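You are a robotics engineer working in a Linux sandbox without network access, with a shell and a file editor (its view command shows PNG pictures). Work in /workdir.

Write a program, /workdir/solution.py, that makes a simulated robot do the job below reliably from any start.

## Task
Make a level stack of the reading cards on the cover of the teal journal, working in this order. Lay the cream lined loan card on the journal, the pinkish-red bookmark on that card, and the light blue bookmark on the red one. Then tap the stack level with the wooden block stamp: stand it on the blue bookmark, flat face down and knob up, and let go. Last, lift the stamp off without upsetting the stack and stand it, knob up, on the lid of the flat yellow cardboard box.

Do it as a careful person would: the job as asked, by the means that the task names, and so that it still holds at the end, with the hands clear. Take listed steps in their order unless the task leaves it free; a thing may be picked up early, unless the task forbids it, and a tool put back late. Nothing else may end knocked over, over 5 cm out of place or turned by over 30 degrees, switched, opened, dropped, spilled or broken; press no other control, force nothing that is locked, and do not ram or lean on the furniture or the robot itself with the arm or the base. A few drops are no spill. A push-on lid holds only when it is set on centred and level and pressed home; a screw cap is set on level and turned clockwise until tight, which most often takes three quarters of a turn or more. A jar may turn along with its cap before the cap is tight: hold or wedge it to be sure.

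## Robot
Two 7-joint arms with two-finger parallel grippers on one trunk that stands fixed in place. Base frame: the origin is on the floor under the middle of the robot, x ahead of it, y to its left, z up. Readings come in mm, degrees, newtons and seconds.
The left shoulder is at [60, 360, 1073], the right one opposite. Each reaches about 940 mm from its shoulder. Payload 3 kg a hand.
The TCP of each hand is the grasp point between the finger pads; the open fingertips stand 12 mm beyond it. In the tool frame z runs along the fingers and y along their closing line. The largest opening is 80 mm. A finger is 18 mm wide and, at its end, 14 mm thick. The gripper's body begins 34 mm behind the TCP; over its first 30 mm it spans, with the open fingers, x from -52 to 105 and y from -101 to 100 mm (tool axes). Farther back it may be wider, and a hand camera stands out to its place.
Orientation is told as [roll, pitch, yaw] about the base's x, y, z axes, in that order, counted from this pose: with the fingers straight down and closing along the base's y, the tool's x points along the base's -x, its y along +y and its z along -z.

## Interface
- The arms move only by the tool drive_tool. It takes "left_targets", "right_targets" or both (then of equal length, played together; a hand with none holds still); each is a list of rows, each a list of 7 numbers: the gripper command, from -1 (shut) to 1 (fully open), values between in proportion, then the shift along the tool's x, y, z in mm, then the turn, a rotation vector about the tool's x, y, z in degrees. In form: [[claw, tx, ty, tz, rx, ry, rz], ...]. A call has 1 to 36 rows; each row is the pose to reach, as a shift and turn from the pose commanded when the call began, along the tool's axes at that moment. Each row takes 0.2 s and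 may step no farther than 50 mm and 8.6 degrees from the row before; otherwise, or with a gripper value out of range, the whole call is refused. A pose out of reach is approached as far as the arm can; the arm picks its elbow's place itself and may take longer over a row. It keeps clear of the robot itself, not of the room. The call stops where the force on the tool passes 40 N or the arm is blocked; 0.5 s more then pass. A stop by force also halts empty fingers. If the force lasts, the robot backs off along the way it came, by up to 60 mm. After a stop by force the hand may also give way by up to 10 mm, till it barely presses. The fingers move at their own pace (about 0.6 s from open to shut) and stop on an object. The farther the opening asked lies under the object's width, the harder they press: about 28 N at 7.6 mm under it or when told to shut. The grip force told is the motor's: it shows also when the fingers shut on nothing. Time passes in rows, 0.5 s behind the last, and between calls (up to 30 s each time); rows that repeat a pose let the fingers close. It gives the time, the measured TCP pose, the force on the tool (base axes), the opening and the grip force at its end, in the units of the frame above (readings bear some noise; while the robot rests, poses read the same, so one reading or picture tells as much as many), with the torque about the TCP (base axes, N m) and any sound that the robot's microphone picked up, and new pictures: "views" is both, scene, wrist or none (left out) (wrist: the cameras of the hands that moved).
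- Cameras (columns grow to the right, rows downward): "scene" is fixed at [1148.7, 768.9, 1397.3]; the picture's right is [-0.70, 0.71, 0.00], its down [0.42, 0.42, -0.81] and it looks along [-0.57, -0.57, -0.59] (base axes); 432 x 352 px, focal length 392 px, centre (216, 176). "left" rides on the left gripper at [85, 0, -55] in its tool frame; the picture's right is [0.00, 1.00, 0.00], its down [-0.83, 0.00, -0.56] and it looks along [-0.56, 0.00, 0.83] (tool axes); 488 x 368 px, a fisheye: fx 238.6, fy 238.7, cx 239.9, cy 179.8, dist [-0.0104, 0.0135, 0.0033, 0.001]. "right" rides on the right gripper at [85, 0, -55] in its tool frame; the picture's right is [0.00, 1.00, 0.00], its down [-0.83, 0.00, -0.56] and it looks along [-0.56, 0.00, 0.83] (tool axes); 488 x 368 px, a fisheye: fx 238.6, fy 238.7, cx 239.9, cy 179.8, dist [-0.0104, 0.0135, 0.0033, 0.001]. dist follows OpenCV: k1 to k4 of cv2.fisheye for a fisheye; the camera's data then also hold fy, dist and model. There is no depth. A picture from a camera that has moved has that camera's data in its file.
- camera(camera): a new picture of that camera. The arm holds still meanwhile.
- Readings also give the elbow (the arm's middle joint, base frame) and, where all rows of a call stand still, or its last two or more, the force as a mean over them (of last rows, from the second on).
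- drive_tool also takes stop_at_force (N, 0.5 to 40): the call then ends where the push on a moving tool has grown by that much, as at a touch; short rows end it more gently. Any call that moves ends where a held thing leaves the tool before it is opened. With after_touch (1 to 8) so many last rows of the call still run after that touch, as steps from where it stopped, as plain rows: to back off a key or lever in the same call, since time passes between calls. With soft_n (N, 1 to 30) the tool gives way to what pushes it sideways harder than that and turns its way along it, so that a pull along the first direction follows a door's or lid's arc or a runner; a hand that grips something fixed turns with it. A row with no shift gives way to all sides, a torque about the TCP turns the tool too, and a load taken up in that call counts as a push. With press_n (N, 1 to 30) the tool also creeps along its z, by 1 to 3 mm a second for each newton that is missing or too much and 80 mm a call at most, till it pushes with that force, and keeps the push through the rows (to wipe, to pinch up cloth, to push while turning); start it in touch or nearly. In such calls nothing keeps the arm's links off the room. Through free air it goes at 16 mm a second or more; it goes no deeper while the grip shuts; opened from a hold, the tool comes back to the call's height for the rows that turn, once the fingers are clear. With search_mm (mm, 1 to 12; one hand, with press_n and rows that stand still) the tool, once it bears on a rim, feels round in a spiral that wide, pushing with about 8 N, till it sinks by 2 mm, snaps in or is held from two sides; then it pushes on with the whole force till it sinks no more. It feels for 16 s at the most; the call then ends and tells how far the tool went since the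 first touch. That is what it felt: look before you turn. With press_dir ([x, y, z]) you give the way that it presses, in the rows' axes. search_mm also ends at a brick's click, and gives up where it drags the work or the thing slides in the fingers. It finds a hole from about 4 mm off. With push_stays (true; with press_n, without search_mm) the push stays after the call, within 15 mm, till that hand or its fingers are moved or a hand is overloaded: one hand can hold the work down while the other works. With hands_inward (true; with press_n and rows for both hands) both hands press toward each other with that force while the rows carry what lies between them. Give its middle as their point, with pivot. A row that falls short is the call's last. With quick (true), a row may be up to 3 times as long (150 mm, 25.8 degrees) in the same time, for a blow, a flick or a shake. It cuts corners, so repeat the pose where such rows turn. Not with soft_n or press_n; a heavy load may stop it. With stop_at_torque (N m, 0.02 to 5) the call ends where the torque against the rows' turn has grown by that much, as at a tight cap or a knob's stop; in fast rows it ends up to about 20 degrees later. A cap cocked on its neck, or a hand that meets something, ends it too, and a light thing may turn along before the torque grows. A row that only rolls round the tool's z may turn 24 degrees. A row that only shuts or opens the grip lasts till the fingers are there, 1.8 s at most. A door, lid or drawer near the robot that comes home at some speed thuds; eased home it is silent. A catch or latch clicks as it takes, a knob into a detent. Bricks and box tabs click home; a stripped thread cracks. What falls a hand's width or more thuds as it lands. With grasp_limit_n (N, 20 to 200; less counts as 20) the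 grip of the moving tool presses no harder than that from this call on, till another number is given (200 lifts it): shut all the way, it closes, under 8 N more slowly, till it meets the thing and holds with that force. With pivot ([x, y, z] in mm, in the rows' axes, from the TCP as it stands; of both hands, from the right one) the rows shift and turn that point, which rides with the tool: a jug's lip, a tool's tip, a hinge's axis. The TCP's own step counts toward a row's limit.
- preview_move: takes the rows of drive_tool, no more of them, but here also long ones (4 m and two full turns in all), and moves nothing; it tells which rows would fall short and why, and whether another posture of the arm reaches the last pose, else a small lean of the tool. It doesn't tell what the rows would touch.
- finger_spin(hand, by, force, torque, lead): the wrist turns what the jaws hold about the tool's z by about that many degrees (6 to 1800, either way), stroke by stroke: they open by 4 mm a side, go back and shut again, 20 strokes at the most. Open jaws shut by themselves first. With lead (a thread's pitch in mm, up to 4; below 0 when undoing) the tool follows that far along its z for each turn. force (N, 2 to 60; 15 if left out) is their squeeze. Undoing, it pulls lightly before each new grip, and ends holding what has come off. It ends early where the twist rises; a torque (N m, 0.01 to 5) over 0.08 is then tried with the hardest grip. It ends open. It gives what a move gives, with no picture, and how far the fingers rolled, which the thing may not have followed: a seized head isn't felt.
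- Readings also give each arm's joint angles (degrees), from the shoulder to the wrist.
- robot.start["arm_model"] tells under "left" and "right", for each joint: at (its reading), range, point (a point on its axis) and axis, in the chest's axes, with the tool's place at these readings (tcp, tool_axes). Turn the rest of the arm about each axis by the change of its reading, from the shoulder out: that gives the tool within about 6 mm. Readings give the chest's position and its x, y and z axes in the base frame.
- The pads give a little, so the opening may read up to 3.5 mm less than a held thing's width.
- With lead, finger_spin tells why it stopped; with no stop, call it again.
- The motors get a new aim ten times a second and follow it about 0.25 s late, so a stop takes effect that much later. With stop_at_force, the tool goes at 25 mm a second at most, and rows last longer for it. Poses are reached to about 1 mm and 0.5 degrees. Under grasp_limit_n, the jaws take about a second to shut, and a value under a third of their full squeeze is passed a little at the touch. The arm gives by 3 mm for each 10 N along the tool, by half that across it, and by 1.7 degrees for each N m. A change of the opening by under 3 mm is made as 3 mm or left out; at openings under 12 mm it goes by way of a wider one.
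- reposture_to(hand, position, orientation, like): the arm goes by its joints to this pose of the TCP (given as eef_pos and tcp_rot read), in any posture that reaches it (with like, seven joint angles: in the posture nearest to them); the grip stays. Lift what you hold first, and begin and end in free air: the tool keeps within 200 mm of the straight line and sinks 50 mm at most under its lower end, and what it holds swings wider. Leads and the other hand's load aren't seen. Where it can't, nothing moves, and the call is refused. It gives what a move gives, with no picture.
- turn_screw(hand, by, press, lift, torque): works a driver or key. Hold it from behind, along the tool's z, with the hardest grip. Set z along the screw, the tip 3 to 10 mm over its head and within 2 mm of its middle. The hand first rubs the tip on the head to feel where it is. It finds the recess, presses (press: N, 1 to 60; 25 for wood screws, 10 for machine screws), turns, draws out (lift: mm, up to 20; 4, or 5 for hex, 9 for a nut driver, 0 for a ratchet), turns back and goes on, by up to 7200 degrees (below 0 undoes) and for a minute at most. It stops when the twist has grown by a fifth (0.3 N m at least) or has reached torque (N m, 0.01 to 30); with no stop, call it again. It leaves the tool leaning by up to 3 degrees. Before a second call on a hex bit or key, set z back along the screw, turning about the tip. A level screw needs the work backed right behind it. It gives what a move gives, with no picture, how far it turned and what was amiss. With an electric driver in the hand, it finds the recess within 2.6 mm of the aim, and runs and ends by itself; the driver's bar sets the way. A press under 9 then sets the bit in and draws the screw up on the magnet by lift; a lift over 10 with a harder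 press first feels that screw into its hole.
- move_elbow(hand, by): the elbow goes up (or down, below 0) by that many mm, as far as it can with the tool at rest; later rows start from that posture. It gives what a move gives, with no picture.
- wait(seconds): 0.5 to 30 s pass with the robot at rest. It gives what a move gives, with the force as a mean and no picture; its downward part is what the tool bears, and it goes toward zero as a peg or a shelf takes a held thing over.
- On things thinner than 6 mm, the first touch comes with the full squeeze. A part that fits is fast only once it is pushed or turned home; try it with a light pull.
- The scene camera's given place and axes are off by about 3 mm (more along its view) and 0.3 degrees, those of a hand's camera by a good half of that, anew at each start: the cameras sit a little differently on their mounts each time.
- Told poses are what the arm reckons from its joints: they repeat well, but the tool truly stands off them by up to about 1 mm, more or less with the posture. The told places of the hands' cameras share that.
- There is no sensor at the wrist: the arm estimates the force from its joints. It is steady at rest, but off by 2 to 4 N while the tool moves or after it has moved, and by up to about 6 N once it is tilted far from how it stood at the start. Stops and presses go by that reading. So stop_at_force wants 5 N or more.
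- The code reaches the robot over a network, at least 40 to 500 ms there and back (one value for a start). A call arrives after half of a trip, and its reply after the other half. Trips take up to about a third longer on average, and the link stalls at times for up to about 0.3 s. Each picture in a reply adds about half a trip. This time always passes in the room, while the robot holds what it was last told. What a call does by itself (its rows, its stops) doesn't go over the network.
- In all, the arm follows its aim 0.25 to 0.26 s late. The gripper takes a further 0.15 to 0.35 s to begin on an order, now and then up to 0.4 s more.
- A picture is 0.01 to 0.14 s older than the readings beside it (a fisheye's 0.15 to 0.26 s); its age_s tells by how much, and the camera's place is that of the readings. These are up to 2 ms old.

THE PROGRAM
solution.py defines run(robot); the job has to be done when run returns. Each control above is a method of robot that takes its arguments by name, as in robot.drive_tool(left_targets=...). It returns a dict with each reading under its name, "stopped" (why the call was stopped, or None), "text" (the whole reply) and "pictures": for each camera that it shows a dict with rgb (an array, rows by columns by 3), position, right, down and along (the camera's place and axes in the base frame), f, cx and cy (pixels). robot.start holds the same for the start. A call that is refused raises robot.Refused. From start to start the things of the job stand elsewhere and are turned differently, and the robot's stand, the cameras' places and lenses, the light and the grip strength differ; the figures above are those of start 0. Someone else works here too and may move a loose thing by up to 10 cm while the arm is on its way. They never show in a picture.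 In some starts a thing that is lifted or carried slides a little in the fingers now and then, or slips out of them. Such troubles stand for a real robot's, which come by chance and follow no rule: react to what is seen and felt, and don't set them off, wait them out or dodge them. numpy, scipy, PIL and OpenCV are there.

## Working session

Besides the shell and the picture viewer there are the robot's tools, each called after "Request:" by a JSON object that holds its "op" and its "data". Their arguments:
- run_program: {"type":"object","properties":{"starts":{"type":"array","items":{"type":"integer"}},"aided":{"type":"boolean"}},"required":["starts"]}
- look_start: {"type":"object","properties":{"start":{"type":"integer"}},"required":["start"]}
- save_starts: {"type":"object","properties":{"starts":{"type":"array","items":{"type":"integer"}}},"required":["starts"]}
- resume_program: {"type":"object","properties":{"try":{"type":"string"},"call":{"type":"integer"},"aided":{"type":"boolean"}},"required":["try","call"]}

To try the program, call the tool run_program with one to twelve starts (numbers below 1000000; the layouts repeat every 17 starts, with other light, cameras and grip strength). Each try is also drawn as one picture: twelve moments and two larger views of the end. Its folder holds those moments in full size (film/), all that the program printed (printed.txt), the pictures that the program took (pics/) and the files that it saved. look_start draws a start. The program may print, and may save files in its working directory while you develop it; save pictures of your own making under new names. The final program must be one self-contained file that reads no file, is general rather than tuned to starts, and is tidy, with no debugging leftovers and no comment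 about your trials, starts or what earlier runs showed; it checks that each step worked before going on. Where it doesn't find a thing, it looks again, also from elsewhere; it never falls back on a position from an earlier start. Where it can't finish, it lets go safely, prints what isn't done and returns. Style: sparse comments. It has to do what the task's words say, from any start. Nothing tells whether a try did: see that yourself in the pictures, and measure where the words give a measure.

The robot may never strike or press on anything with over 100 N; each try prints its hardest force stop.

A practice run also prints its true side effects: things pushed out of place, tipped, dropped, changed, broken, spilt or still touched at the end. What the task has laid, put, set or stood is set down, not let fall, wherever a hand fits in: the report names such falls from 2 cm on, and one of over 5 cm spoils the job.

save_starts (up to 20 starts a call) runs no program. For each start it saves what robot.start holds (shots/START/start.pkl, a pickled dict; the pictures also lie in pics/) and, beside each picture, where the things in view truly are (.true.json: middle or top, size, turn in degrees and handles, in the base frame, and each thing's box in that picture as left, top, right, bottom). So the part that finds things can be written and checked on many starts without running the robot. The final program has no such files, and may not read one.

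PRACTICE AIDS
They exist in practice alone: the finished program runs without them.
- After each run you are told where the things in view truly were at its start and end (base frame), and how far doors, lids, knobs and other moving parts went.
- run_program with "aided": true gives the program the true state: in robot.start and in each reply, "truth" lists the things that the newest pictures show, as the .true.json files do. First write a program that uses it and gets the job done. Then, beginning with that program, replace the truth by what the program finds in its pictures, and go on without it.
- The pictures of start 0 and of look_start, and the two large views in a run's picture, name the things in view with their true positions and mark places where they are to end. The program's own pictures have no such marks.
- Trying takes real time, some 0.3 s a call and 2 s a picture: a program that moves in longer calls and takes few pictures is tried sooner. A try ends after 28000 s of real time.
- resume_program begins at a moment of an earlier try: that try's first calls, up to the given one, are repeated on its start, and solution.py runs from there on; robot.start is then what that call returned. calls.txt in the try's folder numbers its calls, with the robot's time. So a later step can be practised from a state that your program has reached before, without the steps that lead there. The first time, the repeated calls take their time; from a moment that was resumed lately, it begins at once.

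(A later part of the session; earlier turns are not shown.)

```bash
cd /workdir && ls && wc -l src/*.py && cat dev/build.sh && cat src/a_base.py
```

```text
dev
pics
runs
shots
solution.py
src
start0
  112 src/a_base.py
  306 src/b_vision.py
  211 src/c_arm.py
  257 src/d_plan.py
  373 src/e_job.py
 1259 total
#!/bin/bash
cd /workdir
if [ "$1" = final ]; then cat src/*.py | grep -v '#DBG$' > solution.py; else cat src/*.py dev/debug.py > solution.py; fi
python3 -m py_compile solution.py && wc -l solution.py; rm -rf __pycache__
"""Stack the loan card and two bookmarks on the journal, tap them with the stamp, stand the stamp on the box."""
from dataclasses import dataclass
from itertools import product

import cv2
import numpy as np
from scipy import ndimage
from scipy.spatial.transform import Rotation

# Lengths are in mm and angles in degrees. Sizes: length, width, height.
SIZE = {'journal': (150, 112, 17.5), 'card': (127, 76, 0.8), 'red': (140, 36, 3), 'blue': (140, 36, 3),
        'box': (100, 75, 22), 'stamp': (56, 28, 73)}
BLOCK_HEIGHT, KNOB_HEIGHT, KNOB_RADIUS = 21, 60, 13
HELD_GAP = {'card': (.3, 3), 'red': (31, 39), 'blue': (31, 39), 'stamp': (17, 29)}
TIP, FINGER, WIDE = 12, 14, 80
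BAD = 10  # the cost at which a move counts as impossible
UP = np.array([0., 0., 1.])
TOOL_DOWN = np.diag([-1., 1., -1.])


class Setback(Exception):
    """A step did not work out; it may be tried again after a fresh look."""


def unit(angle):
    a = np.radians(angle)
    return np.stack([np.cos(a), np.sin(a), np.zeros_like(a)], -1)


def bearing(v):
    return np.degrees(np.arctan2(v[..., 1], v[..., 0]))


def wrap(angle, period=180):
    return (angle + period / 2) % period - period / 2


def norm(v):
    return np.linalg.norm(v, axis=-1)


def ramp(x, zero, one):
    return np.clip((x - zero) / (one - zero), 0, 1)


def corners(*spans):
    return np.array(list(product(*spans)), float)


@dataclass
class Thing:
    """A thing lying level: `at` is the middle of its underside, `yaw` the way of its long side."""
    name: str
    at: np.ndarray
    yaw: float

    @property
    def size(self):
        return np.array(SIZE[self.name], float)

    @property
    def axes(self):
        return np.array([unit(self.yaw), unit(self.yaw + 90), UP])

    @property
    def top(self):
        return self.at + self.size[2] * UP

    def world(self, local):
        return self.at + np.asarray(local) @ self.axes

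    def local(self, points):
        return (points - self.at) @ self.axes.T

    def place(self, poses):
        """Tool poses given in the thing's own axes, in the base frame."""
        poses = np.asarray(poses, float)
        return np.concatenate([self.world(poses[..., :3]), poses[..., 3:] + (self.yaw, 0, 0)], -1)

    def rim(self, step):
        """Points round the underside's edge and their outward normals, in the thing's own axes."""
        half = self.size[:2] / 2
        points, normals = [], []
        for axis, sign in product((0, 1), (-1, 1)):
            count = max(3, int(2 * half[1 - axis] / step))
            side = np.zeros((count, 3))
            side[:, axis] = sign * half[axis]
            side[:, 1 - axis] = np.linspace(-1, 1, count) * (half[1 - axis] - 3)
            points.append(side)
            normals.append(np.tile(sign * np.eye(3)[axis], (count, 1)))
        return np.vstack(points), np.vstack(normals)

    def distance(self, points):
        local = self.local(points)
        half = self.size / 2
        if self.name == 'stamp':
            half[2] = BLOCK_HEIGHT / 2
        out = np.abs(local - half[2] * UP) - half
        gap = norm(np.maximum(out, 0)) + np.minimum(out.max(-1), 0)
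        if self.name == 'stamp':
            gap = np.minimum(gap, norm(local - np.clip(local[..., 2:], 0, KNOB_HEIGHT) * UP) - KNOB_RADIUS)
        return gap

    def covers(self, point):
        return (abs(self.local(point)[:2]) < self.size[:2] / 2).all()

    def agrees(self, other, tolerance):
        return max(norm(self.at - other.at), abs(wrap(self.yaw - other.yaw))) < tolerance

    def toward(self, goal, share):
        return Thing(self.name, self.at + share * (goal.at - self.at), self.yaw + share * wrap(goal.yaw - self.yaw))
```

```bash
cd /workdir && cat src/b_vision.py
```

```text
# ---------------------------------------------------------------- seeing

def likeness(name, tint):
    """How much a colour is that of the named thing. Colours are log ratios against the desk's wood."""
    light, rg, gb = np.moveaxis(tint, -1, 0)
    if name == 'desk':
        return ramp(abs(rg), .09, .05) * ramp(gb, -.15, -.10) * ramp(gb, .19, .13) * ramp(light, -.9, -.7)
    if name == 'stamp':
        return ramp(rg, -.08, -.04) * ramp(rg, .2, .13) * ramp(gb, -.16, -.09) * ramp(gb, .6, .45)
    if name == 'card':
        return (ramp(rg + gb, -.14, -.23) * ramp(rg + gb, -.58, -.46) * ramp(rg, -.04, -.08)
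                * ramp(gb, -.04, -.10) * ramp(light, -.25, -.05))
    if name == 'red':
        return ramp(rg - gb, .15, .35) * ramp(rg, 0, .08) * ramp(gb, -.05, -.15)
    if name == 'blue':
        return ramp(rg + gb, -.42, -.56) * ramp(rg - gb, -.2, -.08) * ramp(rg, -.1, -.18) * ramp(light, -.75, -.5)
    if name == 'box':
        return ramp(gb - rg, .07, .17) * ramp(rg, -.01, -.04) * ramp(rg, -.3, -.2) * ramp(light, -.7, -.5)
    return ramp(rg, -.22, -.36) * ramp(gb - rg, .03, .15) * ramp(light, .1, -.1)


class View:
    """One picture, with the hand that carries the camera and its load masked out."""

    def __init__(self, picture, tool=None, load=None):
        self.picture = picture
        self.eye = np.asarray(picture['position'], float)
        self.axes = np.array([picture['right'], picture['down'], picture['along']], float)
        log = np.log(cv2.GaussianBlur(np.asarray(picture['rgb'], np.float32), (0, 0), 0.6) + 8)
        self.tint = np.dstack([log.mean(2), log[..., 0] - log[..., 1], log[..., 1] - log[..., 2],
                               self.free_pixels(log.shape[:2], tool, load)]).astype(np.float32)
        tint, seen = self.sample(ground(540, 860, -700, 700, 760, 6))
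        wood = seen & (abs(tint[..., 1] - .15) < .11) & (abs(tint[..., 2] - .25) < .19)
        self.tint[..., :3] -= np.median(tint[wood], 0) if wood.sum() > 40 else (5.1, .15, .25)

    def free_pixels(self, shape, tool, load):
        free = np.ones(shape, np.uint8)
        if tool is None:
            return free
        rows, cols = np.indices(shape)
        free[np.hypot(cols - self.picture['cx'], rows - self.picture['cy']) > 1.05 * self.picture['f']] = 0
        free[rows > self.picture['cy'] + 0.5 * self.picture['f']] = 0
        at, frame, gap = tool
        parts = [at + corners((-12, 12), side * (gap / 2 + np.array(y)), z) @ frame.T
                 for side in (-1, 1) for y, z in (((-1, 16), (-16, 14)), ((0, 30), (-40, -6)))]
        for part in parts + ([] if load is None else [load]):
            cv2.fillConvexPoly(free, cv2.convexHull(self.pixels(part).clip(-2000, 2000).astype(np.int32)), 0)
        return cv2.erode(free, np.ones((3, 3), np.uint8))

    def pixels(self, points):
        camera = self.picture
        local = (points - self.eye) @ self.axes.T
        if camera.get('model') == 'fisheye':
            radius = np.maximum(norm(local[..., :2]), 1e-6)
            angle = np.arctan2(radius, local[..., 2])
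            scale = angle * np.polyval([*camera['dist'][::-1], 1], angle ** 2) / radius
        else:
            scale = 1 / np.maximum(local[..., 2], 1e-3)
        focal = camera['f'], camera.get('fy', camera['f'])
        return local[..., :2] * scale[..., None] * focal + (camera['cx'] - .5, camera['cy'] - .5)

    def sample(self, points):
        """The colours seen at these points, and whether they are in view at all."""
        flat = self.pixels(points).reshape(-1, 2).clip(-9, 9999).astype(np.float32)
        padded = np.pad(flat, ((0, -len(flat) % 1024), (0, 0))).reshape(-1, 1024, 2)
        values = cv2.remap(self.tint, padded, None, cv2.INTER_LINEAR).reshape(-1, 4)[:len(flat)]
        values = values.reshape(*points.shape[:-1], 4)
        return values[..., :3], values[..., 3] > .99

    def weight(self, points):
        return (300 / np.maximum(norm(points - self.eye), 150)) ** 2


def ground(x0, x1, y0, y1, z, step):
    x, y = np.meshgrid(np.arange(x0, x1, step), np.arange(y0, y1, step), indexing='ij')
    return np.dstack([x, y, np.full(x.shape, z)]).astype(float)


def blend(views, points, measure):
    """A measure of colour averaged over the views, nearer ones counting more, and where any view sees."""
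    total = weights = 0
    for view in views:
        tint, seen = view.sample(points)
        weight = seen * view.weight(points)
        total, weights = total + weight * measure(tint), weights + weight
    return total / np.maximum(weights, 1e-6), weights > 0


def desk_level(views):
    """The height at which the views agree best on the pattern of the desk's top."""
    def agreement(z):
        points = ground(560, 820, -600, 600, z, 4)
        total = squares = 0
        for view in views:
            tint, seen = view.sample(points)
            fine = (cv2.GaussianBlur(tint, (0, 0), .7) - cv2.GaussianBlur(tint, (0, 0), 2)) * (1, 3, 3)
            fine = np.tanh(fine / .05) * ndimage.binary_erosion(seen, iterations=4)[..., None]
            total, squares = total + fine, squares + fine ** 2
        return (total ** 2).sum() / squares.sum()
    rough = max(np.arange(680., 841, 8), key=agreement)
    return max(rough + np.arange(-6, 7), key=agreement)


def find_edge(views, level):
    """The desk's front edge as a point on it and the heading that leads in from it, or None."""
    origin, step, width, front_face = np.array([560., 0, level]), 3, 5, 4
    inward, along = np.arange(-200, 201, step), np.arange(-600, 601, 15)
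    best, edge = .25, None
    for angle in np.arange(-16, 16.1, .5):
        points = origin + inward[:, None, None] * unit(angle) + along[None, :, None] * unit(angle + 90)
        wood, seen = blend(views, points, lambda tint: likeness('desk', tint))
        mean = ndimage.uniform_filter1d(wood, width, 0)
        seen = ndimage.minimum_filter1d(seen, width, 0)
        both = seen[width:] & seen[:-width]
        rise = ((mean[width:] - mean[:-width]) * both).sum(1) / np.maximum(both.sum(1), len(along) / 4)
        if rise.max() > best:
            depth = inward[rise.argmax()] + step * width / 2 + front_face
            best, edge = rise.max(), (origin + depth * unit(angle), angle)
    dbg('edge', best, edge)  #DBG
    return edge


def outline_likeness(name, tint):
    if name != 'journal':
        return likeness(name, tint)
    return np.maximum(likeness(name, tint), .6 * (1 - likeness('stamp', tint)))


def fit_outline(views, thing, reaches=(10, 7, 6)):
    """Move the thing onto its outline in the views. Also gives the share of the outline that agrees."""
    rim, outward = thing.rim(6)
    share, step, width = 0, .5, 5
    for reach in reaches:
        offsets = np.arange(-reach - step * width, reach + step * width + .1, step)
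        rows, shifts, weights, visible, slack = [], [], [], [], []
        points, normals = thing.world(rim), outward @ thing.axes
        for view in views:
            far_side = ((view.eye - points) * normals).sum(1) < 0
            edge = points + np.where(far_side | (thing.size[2] < 5), thing.size[2], 0)[:, None] * UP
            tint, seen = view.sample(edge[:, None] + normals[:, None] * offsets[:, None])
            mean = ndimage.uniform_filter1d(outline_likeness(thing.name, tint), width, 1)
            drop = (mean[:, :-width] - mean[:, width:])[:, width // 2:-(width // 2)]
            peak = drop.max(1)
            crest = np.maximum(drop - .8 * peak[:, None], 0) + 1e-9
            places = (offsets[:-width] + step * width / 2)[width // 2:-(width // 2)]
            shifts.append((crest * places).sum(1) / crest.sum(1))
            slack.append(1 + norm(edge - view.eye) / 100)
            visible.append(seen.all(1) * view.weight(edge))
            weights.append(visible[-1] * (peak > .25))
            rows.append(np.column_stack([normals[:, :2], np.cross(points - thing.at, normals)[:, 2] / 50]))
        rows, shifts, weights = np.vstack(rows), np.concatenate(shifts), np.concatenate(weights)
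        change = np.zeros(3)
        for scale in (reach, reach / 2, 1.5, 1.5):
            robust = rows.T * weights / (1 + ((shifts - rows @ change) / scale) ** 2) ** 2
            change = np.linalg.solve(robust @ rows + .02 * np.eye(3), robust @ shifts)
        thing = Thing(thing.name, thing.at + (*change[:2], 0), thing.yaw + np.degrees(change[2] / 50))
        agreeing = weights * (abs(shifts - rows @ change) < np.concatenate(slack))
        covered = (np.sum(visible, 0) > 0).mean()
        share = agreeing.sum() / max(np.sum(visible), 1e-6) * ramp(covered, .15, .4)
    return thing, share


def find_flat(views, name, window, level):
    """The flat thing that lies at this level somewhere in the window (x0, x1, y0, y1), or None."""
    length, width, height = SIZE[name]
    step, ring = 3, 9
    points = ground(*window, level + height, step)

    def measure(tint):
        cover = [.6 * likeness(other, tint) for other in ('card', 'red', 'blue') if name == 'journal']
        return np.max([likeness(name, tint)] + cover, 0)
    like, seen = blend(views, points, measure)
    half = int(np.hypot(length, width) / 2 / step) + 5
    cells = np.mgrid[-half:half + 1, -half:half + 1].transpose(1, 2, 0) * step

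    def mean_under(mask):
        kernel = (mask / mask.sum()).astype(np.float32)
        total, part = (cv2.filter2D(a.astype(np.float32), -1, kernel, borderType=cv2.BORDER_CONSTANT)
                       for a in (like, seen))
        return total / (.75 * part + .25)
    best, thing = .42, None
    for yaw in range(0, 180, 6):
        out = np.maximum(abs(cells @ unit(yaw)[:2]) - length / 2, abs(cells @ unit(yaw + 90)[:2]) - width / 2)
        score = mean_under(out < -1) - mean_under((out > 2) & (out < 2 + ring))
        i = np.unravel_index(score.argmax(), score.shape)
        if score[i] > best:
            best, thing = score[i], Thing(name, points[i] - height * UP, yaw)
    if thing is None:
        return None
    thing, share = fit_outline(views, thing)
    dbg('flat', name, round(float(best), 2), round(float(share), 2), thing.at.round(1), round(thing.yaw, 1))  #DBG
    return thing if share > .55 else None


def edge_strength(view, points, normals):
    """How clearly the colour changes across model edges, and whether they are in view."""
    apart = (.6 + norm(points - view.eye) / 190)[..., None] * normals
    (inner, seen), (outer, also) = view.sample(points - apart), view.sample(points + apart)
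    return np.tanh(norm((inner - outer) * (1, 2, 2)) / .22), seen & also


def knob_fit(view, places):
    """Evidence in one view for the stamp's ball and neck standing at each place, and its weight."""
    ball = places + KNOB_HEIGHT * UP
    ray = (ball - view.eye) / norm(ball - view.eye)[:, None]
    across = unit(bearing(ray) + 90)
    upward = np.cross(ray, across)
    angles = np.radians(np.linspace(-140, 140, 13))[:, None]
    outward = np.sin(angles) * across[:, None] + np.cos(angles) * upward[:, None]
    ring, seen = edge_strength(view, ball[:, None] + KNOB_RADIUS * outward, outward)
    inner = edge_strength(view, ball[:, None] + .4 * KNOB_RADIUS * outward[:, ::3], outward[:, ::3])[0]
    body = np.concatenate([ball[:, None] + .65 * KNOB_RADIUS * outward[:, ::2],
                           places[:, None] + np.array([[12], [25], [40]]) * UP], 1)
    wood = likeness('stamp', view.sample(body)[0]).mean(1)
    weakest = np.sort(ring, 1)[:, :8].mean(1)
    fit = (ring.mean(1) + weakest - .6 * inner.mean(1)) / 2 - 1.2 * (1 - wood)
    return fit, (seen.mean(1) > .8) * view.weight(ball)


def block_fit(view, places, yaws):
    """The same for the edges of the stamp's block."""
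    rim, outward = Thing('stamp', np.zeros(3), 0).rim(7)
    axes = np.stack([unit(yaws), unit(yaws + 90), np.tile(UP, (len(yaws), 1))], 1)
    feet, normals = places[:, None] + rim @ axes, outward @ axes
    facing = ((view.eye - feet) * normals).sum(2) > .25 * norm(view.eye - feet)
    points = np.concatenate([feet + BLOCK_HEIGHT * UP, feet + UP], 1)
    rays = (points - view.eye) / norm(points - view.eye)[..., None]
    across = np.cross(rays, np.tile(np.cross(UP, normals), (1, 2, 1)))
    strength, seen = edge_strength(view, points, across / norm(across)[..., None])
    used = seen & np.concatenate([np.ones_like(facing), facing], 1)
    for height, radius in ((KNOB_HEIGHT, KNOB_RADIUS + 1), (42, 8), (31, 8)):
        used &= norm(np.cross((places + height * UP - view.eye)[:, None], rays)) > radius
    wood = likeness('stamp', view.sample(places[:, None] + (.6 * rim[::2]) @ axes + BLOCK_HEIGHT * UP)[0]).mean(1)
    fit = (strength * used).sum(1) / np.maximum(used.sum(1), 1) - 1.2 * (1 - wood)
    return fit, (seen.mean(1) > .6) * view.weight(places)


def over_views(views, fit, *poses):
    results = [fit(view, *poses) for view in views]
    return sum(value * weight for value, weight in results) / (sum(weight for _, weight in results) + .1)


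def find_stamp(views, window, level):
    """The stamp standing knob up at this level somewhere in the window, or None."""
    grid = ground(*window, level, 3)
    wood = blend(views, grid + KNOB_HEIGHT * UP, lambda tint: likeness('stamp', tint))[0]
    shade = blend(views, grid + 12 * UP, lambda tint: tint[..., 0].clip(-.6, .1))[0]
    hopeful = (wood > .6) & (ndimage.uniform_filter(shade, 7) < -.03)
    if not hopeful.any():
        return None
    knob = np.full(hopeful.shape, -1.)
    knob[hopeful] = over_views(views, knob_fit, grid[hopeful])
    peaks = np.argwhere((knob == ndimage.maximum_filter(knob, 7)) & (knob > 0))
    found = []
    for peak in sorted(map(tuple, peaks), key=lambda i: -knob[i])[:6]:
        at, yaw = grid[peak], 0.
        for shifts, turns in (((-2, 0, 2), np.arange(0, 180, 10)), ((-1, 0, 1), (-6, -3, 0, 3, 6)),
                              ((-.6, 0, .6), (-2, 0, 2))):
            tries = corners(shifts, shifts, (0,), turns)
            places, yaws = at + tries[:, :3], yaw + tries[:, 3]
            score = (over_views(views, knob_fit, places) + over_views(views, block_fit, places, yaws)) / 2
            at, yaw = places[score.argmax()], yaws[score.argmax()]
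        found.append((score.max(), Thing('stamp', at, yaw)))
    dbg('stamp', str(sorted([(round(f[0], 2), f[1].at[:2].round().tolist()) for f in found])[::-1][:3]).replace('np.float64', ''))  #DBG
    score, stamp = max(found, key=lambda pair: pair[0], default=(0, None))
    return stamp if score > .48 else None


class Clutter:
    """How high the other things on the desk may be: space through which bare desk is seen is empty."""
    WINDOW, STEP, KNOWN, TALL = (420, 1140, -900, 900), 6, 150, 360

    def __init__(self, views, level, edge, things):
        self.level = level
        base = ground(*self.WINDOW, level, self.STEP)
        inside = (base - edge[0]) @ unit(edge[1])
        rises = np.arange(0, self.KNOWN, self.STEP)
        height = np.full(inside.shape, self.TALL)
        height[inside < 10] = 0
        for rise in rises:
            open_cells = height == self.TALL
            points = base[open_cells] + rise * UP
            votes = np.zeros(len(points))
            for view in views:
                tint, seen = view.sample(points)
                hits = view.eye + (points - view.eye) * (view.eye[2] - level) / (view.eye[2] - level - rise)
                bare = likeness('desk', tint) * ramp(tint[:, 0], -.42, -.28)
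                for thing in things:
                    if thing.size[2] < 5:
                        bare[thing.distance(hits) < 8] = 1
                votes += seen * bare * ((hits - edge[0]) @ unit(edge[1]) > 0)
            height[open_cells] = np.where(votes > 1.3, rise, self.TALL)
        for thing in things:
            height[thing.distance(base + UP) < 13] = 0
        self.height = ndimage.grey_opening(height, size=(2, 2))
        rises = np.arange(0, self.TALL + 60, self.STEP)
        from_tall = self.STEP * ndimage.distance_transform_edt(self.height < self.TALL)
        overhang = 40 * ramp(rises, self.KNOWN, self.KNOWN + 100) * (rises < self.TALL)
        solid = (self.height[..., None] > rises) | (from_tall[..., None] < overhang)
        self.field = ((ndimage.distance_transform_edt(~solid) - ndimage.distance_transform_edt(solid) - .5)
                      * self.STEP).astype(np.float32)

    def distance(self, points):
        cells = (points - (self.WINDOW[0], self.WINDOW[2], self.level)) / self.STEP
        return ndimage.map_coordinates(self.field, np.moveaxis(cells, -1, 0), order=1, mode='nearest')
```

```bash
cd /workdir && cat src/c_arm.py
```

```text
# ---------------------------------------------------------------- moving

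def frames(poses):
    """Tool axes of poses (x, y, z, yaw, pitch, roll): turned by yaw from straight down, then with the
    fingers swung forward by pitch and to the left by roll."""
    yaw, pitch, roll = np.reshape(poses, (-1, 6)).T[3:]
    spin = Rotation.from_rotvec(np.outer(yaw, UP), degrees=True)
    swing = Rotation.from_rotvec(np.column_stack([roll, -pitch, 0 * yaw]), degrees=True)
    return ((spin * swing).as_matrix() @ TOOL_DOWN).reshape(*np.shape(poses)[:-1], 3, 3)


def tool_points(poses, points):
    return poses[..., None, :3] + points @ np.swapaxes(frames(poses), -1, -2)


def shifted(poses, by):
    return poses + np.asarray(by) @ np.eye(3, 6)


def raised(poses, by):
    return shifted(poses, by * UP)


def backed(poses, by):
    return shifted(poses, -by * frames(poses)[..., 2])


def filled(keys, count):
    """Paths through key poses (..., key, 6), with `count` poses on each leg."""
    keys = np.asarray(keys)
    legs = np.linspace(keys[..., :-1, :], keys[..., 1:, :], count, endpoint=False, axis=-2)
    return np.concatenate([legs.reshape(*keys.shape[:-2], -1, 6), keys[..., -1:, :]], -2)


def penalty(room, enough, scale=BAD):
    """Zero with enough room, `scale` with none."""
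    return scale * np.maximum(1 - room / enough, 0) ** 2


class Arm:
    def __init__(self, robot, side):
        self.robot, self.side = robot, side
        self.mirror = 1 if side == 'left' else -1
        model = robot.start['arm_model'][side]
        chest, axes = np.array(robot.start['chest position']), np.array(robot.start['chest axes'])
        self.zero, (self.low, self.high) = np.array(model['at']), np.array(model['range']).T
        self.pivots, self.tcp = chest + np.array(model['point']) @ axes, chest + np.array(model['tcp']) @ axes
        self.axes = np.array(model['axis']) @ axes
        self.axes /= norm(self.axes)[:, None]
        self.tool = Rotation.from_matrix((np.array(model['tool_axes']) @ axes).T).as_matrix()
        self.shoulder = self.pivots[0]
        self.home = np.array([400, 450 * self.mirror, 1050, 0, 0, 0.])
        self.opening, self.held, self.load = WIDE, None, np.zeros((0, 3))
        self.read(robot.start, 0)

    def read(self, reply, near_yaw):
        self.joints = np.array(reply[f'{self.side}_joint angles'], float)
        self.gap = reply[f'{self.side}_finger_gap']
        turn = Rotation.from_euler('xyz', reply[f'{self.side}_tcp_rot'], degrees=True)
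        yaw = 2 * np.degrees(np.arctan2(*turn.as_quat()[2:]))
        roll, pitch, _ = (Rotation.from_rotvec(-yaw * UP, degrees=True) * turn).as_rotvec(degrees=True)
        self.pose = np.array([*reply[f'{self.side}_eef_pos'], near_yaw + wrap(yaw - near_yaw, 360), -pitch, roll])

    def forward(self, joints):
        angles = np.radians(joints - self.zero)[..., None, None]
        cross = np.cross(np.eye(3), self.axes[:, None])
        turns = np.eye(3) + np.sin(angles) * cross + (1 - np.cos(angles)) * (cross @ cross)
        turn, shift, pivots, axes = np.tile(np.eye(3), (len(joints), 1, 1)), 0, [], []
        for i in range(7):
            pivots.append(turn @ self.pivots[i] + shift)
            axes.append(turn @ self.axes[i])
            turn = turn @ turns[:, i]
            shift = pivots[-1] - turn @ self.pivots[i]
        return turn @ self.tcp + shift, turn @ self.tool, np.stack(pivots, 1), np.stack(axes, 1)

    def solve(self, poses, joints, rounds):
        """Joint angles for the poses by least motion from the given ones, the miss, and the joints' places."""
        wanted = frames(poses)
        joints = np.broadcast_to(joints, (len(poses), 7))
        for left in range(rounds, -1, -1):
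            tcp, frame, pivots, axes = self.forward(joints)
            error = np.hstack([(poses[:, :3] - tcp) / 300,
                               Rotation.from_matrix(wanted @ np.swapaxes(frame, 1, 2)).as_rotvec()])
            miss = 300 * norm(error)
            if not left or miss.max() < .3:
                return joints, miss, pivots
            effect = np.concatenate([np.cross(axes, tcp[:, None] - pivots) / 300, axes], 2)
            damped = np.swapaxes(effect, 1, 2) @ effect + 4e-4 * np.eye(6)
            step = np.degrees(effect @ np.linalg.solve(damped, error[..., None]))[..., 0]
            joints = np.clip(joints + step / np.maximum(1, abs(step).max(1, keepdims=True) / 20), self.low, self.high)

    def trace(self, paths, joints):
        """Follow paths (path, step, 6): the joint angles, how awkward they are, and the joints' places."""
        steps = []
        for poses in np.swapaxes(paths, 0, 1):
            steps.append(self.solve(poses, joints, 5 if steps else 25))
            joints = steps[-1][0]
        joints, miss, pivots = (np.stack(part, 1) for part in zip(*steps))
        strain = (penalty(np.minimum(joints - self.low, self.high - joints).min(-1), 20)
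                  + penalty(joints[..., 3] - 27, 35, 6) + penalty(abs(joints[..., 5]), 14, 4)
                  + penalty(80 - abs(joints[..., 2]), 45, 5) + 2 * BAD * ramp(miss, 1, 4) + miss / 5)
        return joints, strain, pivots

    def usual_joints(self, poses):
        heading = bearing(poses[..., :3] - self.shoulder)
        joints = np.zeros((*heading.shape, 7)) + (0, 25, 0, 110, 0, 45, 0)
        joints[..., 0], joints[..., 6] = -self.mirror * heading, self.mirror * (poses[..., 3] - heading)
        return joints

    def unwound(self, poses):
        """The poses with their yaw brought into the wrist's range."""
        middle = bearing(poses[..., :3] - self.shoulder) + self.mirror * (self.low[6] + self.high[6]) / 2
        poses = np.array(poses)
        poses[..., 3] = middle + wrap(poses[..., 3] - middle, 360)
        return poses

    def onward(self, poses):
        """The poses of a path, turned by whole turns so that it starts near the present yaw."""
        poses = np.array(poses)
        poses[..., 3] -= 360 * round((poses.flat[3] - self.pose[3]) / 360)
        return poses

    def is_at(self, pose, mm=15, degrees=8):
        return norm(self.pose[:3] - pose[:3]) < mm and norm(self.pose[3:] - pose[3:]) < degrees

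    def drive(self, *keys, step=30., turn=6., rest=0, **options):
        """Move through the key poses. False if the robot stopped on the way."""
        poses = [self.pose]
        for key in keys:
            change = key - poses[-1]
            count = int(max(norm(change[:3]) / step, norm(change[3:]) / turn)) + 1
            poses += list(np.linspace(poses[-1], key, count + 1)[1:])
        poses = np.array(poses[1:] + poses[-1:] * rest)
        for part in np.array_split(poses, -(-len(poses) // 22)):
            frame = frames(self.pose)
            rows = np.column_stack([np.full(len(part), 2 * self.opening / WIDE - 1),
                                    (part[:, :3] - self.pose[:3]) @ frame,
                                    Rotation.from_matrix(frame.T @ frames(part)).as_rotvec(degrees=True)])
            if 'press_n' in options:
                options['press_dir'] = (-UP @ frame).tolist()
            yaw = (self.pose[3] + part[-1, 3]) / 2
            reply = self.robot.drive_tool(**{f'{self.side}_targets': rows.tolist()}, **options)
            self.read(reply, yaw)
            dbg_drive(self, part, options, reply)  #DBG
            if self.held and self.gap < HELD_GAP[self.held][0]:
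                name, self.held, self.load = self.held, None, np.zeros((0, 3))
                raise Setback(f'the {name} slipped from the fingers')
            if reply['stopped']:
                return False
            if not self.is_at(part[-1], 10, 6):
                raise Setback(f'the {self.side} arm fell short')
        return True

    def move(self, *keys, **options):
        if not self.drive(*keys, **options):
            raise Setback(f'the {self.side} arm met something')

    def creep(self, *keys, step=5., force=6, near=0.):
        """Move gently. A stop counts as a touch when it comes this near the end, or twice in one place."""
        for key in keys:
            while True:
                before = self.pose
                if self.drive(key, step=step, turn=3, stop_at_force=force):
                    break
                if norm(self.pose[:3] - key[:3]) < near or norm(self.pose - before) < 1.5:
                    return False
        return True

    def touch(self, pose, slack=6):
        """Go down until the tool bears on something. Gives the height of that over the pose, or None."""
        if (self.creep(raised(pose, slack))
                and self.creep(raised(pose, -slack), step=1.5, force=5, near=slack + 1.5)):
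            return None
        return self.pose[2] - pose[2]

    def open(self, opening):
        if opening > self.opening:
            self.held, self.load = None, np.zeros((0, 3))
        if opening != self.opening:
            self.opening = opening
            self.drive(self.pose, rest=4)

    def take(self, thing):
        """Shut the fingers on the thing, which has to be between them."""
        self.open(0)
        least, most = HELD_GAP[thing.name]
        if not least <= self.gap <= most:
            raise Setback(f'the fingers missed the {thing.name}')
        self.held = thing.name
        height = BLOCK_HEIGHT if thing.name == 'stamp' else thing.size[2]
        rim = thing.world(thing.rim(18)[0])
        self.load = (np.vstack([rim, rim + height * UP]) - self.pose[:3]) @ frames(self.pose)

    def reposture(self, pose, joints):
        turn = Rotation.from_matrix(frames(pose) @ TOOL_DOWN).as_euler('xyz', degrees=True)
        reply = self.robot.reposture_to(hand=self.side, position=pose[:3].tolist(), orientation=turn.tolist(),
                                        like=np.clip(joints, self.low, self.high).tolist())
        self.read(reply, pose[3])
        dbg(self.side, 'reposture', self.pose.round(1), self.joints.round(), 'like', joints.round(), reply['stopped'])  #DBG
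        if reply['stopped']:
            raise Setback(f'the {self.side} arm met something')

    def look(self):
        picture = self.robot.camera(camera=self.side)['pictures'][self.side]
        dbg_picture(self, picture)  #DBG
        return self.view(picture, tool_points(self.pose, self.load) if self.held else None)

    def view(self, picture, load=None):
        return View(picture, (self.pose[:3], frames(self.pose), self.gap), load)
```

```bash
cd /workdir && cat src/d_plan.py
```

```text
# ---------------------------------------------------------------- planning

STACK = ('journal', 'card', 'red', 'blue')
BOTTOM_UP = ('box', *STACK, 'stamp')
HOVER, CARRY, OVERHANG = 70, 20, 40
OPENING = {'red': 52, 'blue': 52, 'stamp': 60}
# Spheres (x, y, z, radius) round the gripper's body, its camera and the wrist, in the tool's axes.
BODY = np.array([(0, y, -54, 22) for y in range(-80, 81, 32)] + [(0, y, -80, 30) for y in range(-72, 73, 36)]
                + [(-36, 0, -52, 20), (-36, 0, -80, 20), (55, 0, -70, 14), (90, 0, -58, 22),
                   (0, 0, -130, 60), (0, 0, -190, 55), (0, 0, -245, 55)], float)


def finger_points(opening):
    return np.array([(x, side * (opening / 2 + y), z) for side in (-1, 1) for x in (-9, 0, 9)
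                     for y, z in ((0, TIP), (FINGER, TIP), (FINGER, -5), (25, -22))], float)


def tip_grips(places, height, yaws, pitches):
    """Poses in a thing's axes with the lowest edge of the fingertips at this height, and what each costs."""
    grips = corners(places, (0,), (height,), yaws, pitches, (0,))
    costs = abs(grips[:, 0]) / 20 + abs(grips[:, 4]) / 5
    return shifted(backed(grips, TIP), np.outer(9 * abs(np.sin(np.radians(grips[:, 4]))), UP)), costs


def holding_grips(name):
    if name != 'stamp':
        return tip_grips((-40, -20, 0, 20, 40), 0, (0, 180), (-15, 0, 15))
    grips = corners((0,), (0,), (KNOB_HEIGHT,), range(0, 360, 15), (-50, -40, -30, -15, 0, 15, 30, 40, 50), (0,))
    return grips, abs(grips[:, 4]) / 20


def card_grip(side, slope, lift):
    """The pose in the card's axes that holds its near end, sloping down to a far end this much lifted."""
    length, angle = SIZE['card'][0], np.radians(slope)
    at = np.array([length / 2, 0, lift]) + (length - TIP) * np.array([-np.cos(angle), 0, np.sin(angle)])
    return np.array([*at, 90 * side, 0, side * (slope - 90)])


def card_keys(side):
    """Key poses in the card's axes: to take it at the desk's edge, to raise it, and to lay it down."""
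    grip, steep = card_grip(side, 0, .9), card_grip(side, 45, 0)
    take = [shifted(steep, (-70, 0, 120)), backed(grip, 38), grip]
    lift = [grip, card_grip(side, 16, 3), card_grip(side, 32, 5), card_grip(side, 32, SIZE['journal'][2] + CARRY)]
    lower_tip = tool_points(steep, np.array([[0, side * (WIDE / 2 + FINGER), TIP]]))[0]
    steep = shifted(steep, (2 - SIZE['card'][0] / 2, 0, 3) - lower_tip)
    lay = [card_grip(side, 32, CARRY), card_grip(side, 32, 1.5), steep, shifted(steep, (-25, 0, 0)),
           shifted(steep, (-35, 0, 70))]
    return np.array(take), np.array(lift), shifted(np.array(lay), (-4, 0, 0))


@dataclass
class Plan:
    cost: float
    arm: Arm
    grip: np.ndarray
    goal: Thing
    opening: float


def cheapest(plans):
    return min((plan for plan in plans if np.isfinite(plan.cost)), key=lambda plan: plan.cost, default=None)


class Desk:
    """What is known of the desk and the things on it, and what moves among them cost."""

    def __init__(self, level, edge):
        self.level, (self.edge, self.heading) = level, edge
        self.things, self.clutter, self.mishaps = {}, None, []

    def inside(self, points):
        return (points - self.edge) @ unit(self.heading)

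    def room(self, points, *skipped):
        return np.min([thing.distance(points) for name, thing in self.things.items() if name not in skipped], 0)

    def beneath(self, thing):
        lower = [self.things[name] for name in BOTTOM_UP[:BOTTOM_UP.index(thing.name)] if name in self.things]
        return [other for other in lower if other.covers(thing.at) and thing.name != 'journal']

    def recognise(self, name, views, window):
        """Look for the thing at the levels where it can lie. What lies on the journal moves with it."""
        def find(level):
            return find_stamp(views, window, level) if name == 'stamp' else find_flat(views, name, window, level)
        known = self.things.get(name)
        levels = [known.at[2] if known else self.level]
        if name not in ('journal', 'box'):
            levels += [z for z in (self.level, self.level + 21) if abs(z - levels[0]) > 8]
        thing = next(filter(None, map(find, levels)), None)
        if thing is None:
            return False
        level = max([self.level] + [other.top[2] for other in self.beneath(thing)])
        if abs(level - thing.at[2]) > 2:
            thing = find(level) or thing
        thing.at[2] = level
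        if known:
            thing.yaw = known.yaw + wrap(thing.yaw - known.yaw)
        for rider in self.things.values():
            if name == 'journal' and known and rider.at[2] > known.top[2] - 1 and known.covers(rider.at):
                rider.at, rider.yaw = thing.world(known.local(rider.at)), rider.yaw + thing.yaw - known.yaw
        self.things[name] = thing
        return True

    def rests_on(self, name, support, slack):
        thing, below = self.things[name], self.things[support]
        along, across, rise = abs(below.local(thing.at) - below.size[2] * UP)
        if support == 'box':
            along, across = along / 1.5, across / 2
        askew = 0 if name == 'stamp' else abs(wrap(thing.yaw - below.yaw))
        return rise < 1 and max(along / 10, across / 6, askew / 6) < slack

    def rate(self, arm, paths, joints, opening, name=None, supports=(), limit=BAD):
        """For each path: its cost, its least room toward unknown things and the joint angles at its end.
        The named thing is left out, and the fingers and their load may touch the supports."""
        joints, strain, pivots = arm.trace(paths, joints)
        tips = tool_points(paths, np.vstack([finger_points(opening), arm.load]))
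        forearm = np.linspace(pivots[..., 4, :], pivots[..., 3, :], 4, axis=-2)
        body = np.concatenate([tool_points(paths, BODY[:, :3]), forearm], -2)
        radii = np.append(BODY[:, 3], [68] * 4)
        from_desk = np.maximum(-self.inside(body), body[..., 2] - self.level)
        room = np.minimum((np.minimum(self.room(body, name), from_desk) - radii).min(-1),
                          self.room(tips, name, *supports).min(-1))
        loose = np.minimum((self.clutter.distance(body) - radii).min(-1), self.clutter.distance(tips).min(-1))
        hard = strain + penalty(room - 2, 15)
        costs = hard + 3 * np.log1p(penalty(loose, 25, 2))
        return np.where(hard.max(1) < limit, costs.max(1) + costs.mean(1), np.inf), loose.min(1), joints[:, -1]

    def distrust(self, poses):
        """A cost for poses like those in which something went wrong."""
        return sum(6 * np.exp(-(norm(poses[..., :3] - pose[:3]) / 60) ** 2 - (norm(poses[..., 3:] - pose[3:]) / 40) ** 2)
                   for pose in self.mishaps)

    def rate_grips(self, arm, thing, grips, opening):
        poses = arm.unwound(thing.place(grips))
        paths = filled(np.stack([backed(poses, HOVER), poses], 1), 2)
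        supports = [other.name for other in self.beneath(thing)]
        costs = self.rate(arm, paths, arm.usual_joints(poses), opening, thing.name, supports)[0]
        return costs + self.distrust(poses) + norm(poses - arm.pose) / 150, poses

    def plan_put(self, arm, grips, costs, goals, inertia=0):
        plans = []
        for goal, extra in goals:
            total, poses = self.rate_grips(arm, goal, grips, OPENING[goal.name])
            total += costs + extra + inertia * ramp(norm(poses - arm.pose), 25, 40)
            plans.append(Plan(total.min(), arm, grips[total.argmin()], goal, OPENING[goal.name]))
        return cheapest(plans)

    def plan_carry(self, arms, name, goals):
        grips, extra = holding_grips(name)
        plans = []
        for arm in arms:
            costs = extra + self.rate_grips(arm, self.things[name], grips, OPENING[name])[0]
            usable = np.isfinite(costs)
            if usable.any():
                plans.append(self.plan_put(arm, grips[usable], costs[usable], goals))
        return cheapest(filter(None, plans))

    def plan_shove(self, arms, name, goals):
        """Fingertips press on the flat thing and drag it; only wide ones can turn it."""
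        thing, plans = self.things[name], []
        supports = [other.name for other in self.beneath(thing)]
        for goal, extra in goals:
            stations = [thing.toward(goal, share) for share in np.linspace(0, 1, 7)]
            rims = np.array([station.world(thing.rim(10)[0] + UP / 2) for station in stations])
            for room, scale in ((self.room(rims, name, *supports), BAD), (self.clutter.distance(rims), 4)):
                extra += penalty(room[1:].min() + max(0, 10 - room[0].min()), 20, scale)
            for arm, opening in product(arms if extra < 2 * BAD else (), (WIDE, 20)):
                places, yaws = ((0,), (90, 270)) if opening == WIDE else ((-25, 0, 25), (0, 90, 180, 270))
                grips, costs = tip_grips(places, thing.size[2], yaws, (-35, -20, 0, 20, 35))
                paths = np.stack([station.place(grips) for station in stations], 1)
                paths += arm.unwound(paths[:, :1]) - paths[:, :1]
                on_desk = self.inside(tool_points(paths, finger_points(opening)[1::4])).min((1, 2)) > 8
                paths = np.concatenate([backed(paths[:, :1], HOVER), paths], 1)
                costs += self.rate(arm, paths, arm.usual_joints(paths[:, 0]), opening, name, supports)[0]
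                costs += np.where(on_desk, extra, np.inf) + self.distrust(paths[:, 1])
                costs += norm(paths[:, 0] - arm.pose) / 150 + (opening < WIDE) * abs(wrap(goal.yaw - thing.yaw))
                plans.append(Plan(costs.min(), arm, grips[costs.argmin()], goal, opening))
        return cheapest(plans)

    def plan_lay(self, arm, leads, joints, goals, inertia=0):
        """For each run of lead poses and its first posture: the cost of laying the card after it, and where."""
        places = [Thing('card', goal.at, self.heading + wrap(goal.yaw - self.heading, 360)) for goal, _ in goals]
        lay = card_keys(arm.mirror)[2]
        paths = filled([np.vstack([lead, place.place(lay)]) for lead, place in product(leads, places)], 4)
        costs = self.rate(arm, paths, np.repeat(joints, len(places), 0), WIDE, 'card', ['journal'])[0]
        costs += inertia * (abs(paths[:, -1, 3] - paths[:, 0, 3]) > 15)
        costs = costs.reshape(len(leads), -1) + [extra for _, extra in goals]
        return costs.min(1), [places[i] for i in costs.argmin(1)]

    def plan_edge_grips(self, arms, cards, goals, count=12):
        """Ways to take the card where it juts over the edge and lay it. Their grip is the posture to come in with."""
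        plans = []
        for arm in arms:
            take, lift, _ = card_keys(arm.mirror)
            tries = [(card, extra, (0, 45, elbow, 148, wrist, 100, -90))
                     for card, extra in cards for elbow in (-25, -5, 15) for wrist in (-140, 140)]
            paths = filled([card.place(take[::-1]) for card, _, _ in tries], 5)
            joints = arm.solve(paths[:, 0], np.array([seed for *_, seed in tries], float), 40)[0]
            costs, _, entries = self.rate(arm, paths, joints, 30, 'card')
            costs += self.distrust(paths[:, 0])
            order = np.argsort(costs + [extra for _, extra, _ in tries])
            few = [i for sign in (-1, 1) for i in order[np.isfinite(costs[order]) & (joints[order, 4] * sign > 0)][:count]]
            if few:
                costs[few] += self.plan_lay(arm, [tries[i][0].place(lift) for i in few], joints[few], goals)[0]
                plans += [Plan(costs[i] + tries[i][1], arm, entries[i], tries[i][0], 30) for i in few]
        return sorted((plan for plan in plans if np.isfinite(plan.cost)), key=lambda plan: plan.cost)

    def jutting(self, at, yaw):
        """The card moved square to the edge until it juts out by OVERHANG."""
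        depth = (SIZE['card'][0] / 2 - OVERHANG) * np.cos(np.radians(yaw - self.heading))
        return Thing('card', at + (depth - self.inside(at)) * unit(self.heading), yaw)

    def plan_route(self, arm, goals):
        """Key poses of the best way to one of the goals and its room toward unknown things, or None."""
        start = arm.pose
        detours = product((0, 30, 70, 130, 210), (False, True), ((0, 0), (-70, 0), (-170, 0), (-60, 110), (-60, -110)),
                          (0, .5, 1))
        for options, good in (([(0, False, (0, 0), .5)], 2), (list(detours), np.inf)):
            routes = []
            for goal, (rise, level, aside, turned) in product(goals, options):
                first, last = raised(start, rise), raised(goal, rise)
                if level:
                    first[2] = last[2] = max(first[2], last[2])
                middle = shifted((first + last) / 2, (*aside, 0))
                middle[3:] = first[3:] + turned * (last[3:] - first[3:])
                routes.append([start, first, middle, last, goal])
            routes = np.array(routes)
            costs, loose, _ = self.rate(arm, filled(routes, 7), arm.joints, arm.opening, arm.held, limit=1.5 * BAD)
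            if costs.min() < good:
                costs += norm(np.diff(routes, axis=1)).sum(1) / 200 + bool(arm.held) * routes[..., 2].max(1) / 40
                dbg('route', len(routes), routes[costs.argmin()][1:4, :4].round().tolist(), costs.min().round(1), loose[costs.argmin()].round())  #DBG
                return routes[costs.argmin()][1:], loose[costs.argmin()]
        return None

    def goals_on(self, name, support):
        """Ways for the thing to lie on the middle of the support, each with a cost for lying askew."""
        below = self.things[support]
        turns = range(0, 360, 180 if name in ('red', 'blue') else 30)
        return [(Thing(name, below.top, below.yaw + turn), (support != 'box') * abs(wrap(turn)) / 10) for turn in turns]

    def free_spots(self, name, arms, near, count=8):
        """Clear places on the desk for the thing, near a point and in easy reach of the arms, each with a cost."""
        thing = self.things[name]
        spots = [Thing(name, self.edge + depth * unit(self.heading) + along * unit(self.heading + 90), yaw)
                 for depth, along in product(range(60, 241, 30), range(-540, 541, 30))
                 for yaw in (thing.yaw, self.heading, self.heading + 90)]
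        rims = np.array([spot.world(thing.rim(20)[0] + UP) for spot in spots])
        places = np.array([spot.at for spot in spots])
        room = np.minimum(self.room(rims, name), self.clutter.distance(rims)).min(1)
        costs = (penalty(room, 100 if name == 'stamp' else 50) + penalty(self.inside(rims).min(1), 25)
                 + norm(places - near) / 150 + np.where(room > 15, 0, np.inf))
        for arm in arms:
            costs += penalty(780 - norm((places - arm.shoulder)[:, :2]), 80)
        return [(Thing(name, spots[i].at, spots[i].yaw + turn), costs[i]) for i in np.argsort(costs)[:count]
                if np.isfinite(costs[i]) for turn in (0, 180)]
```

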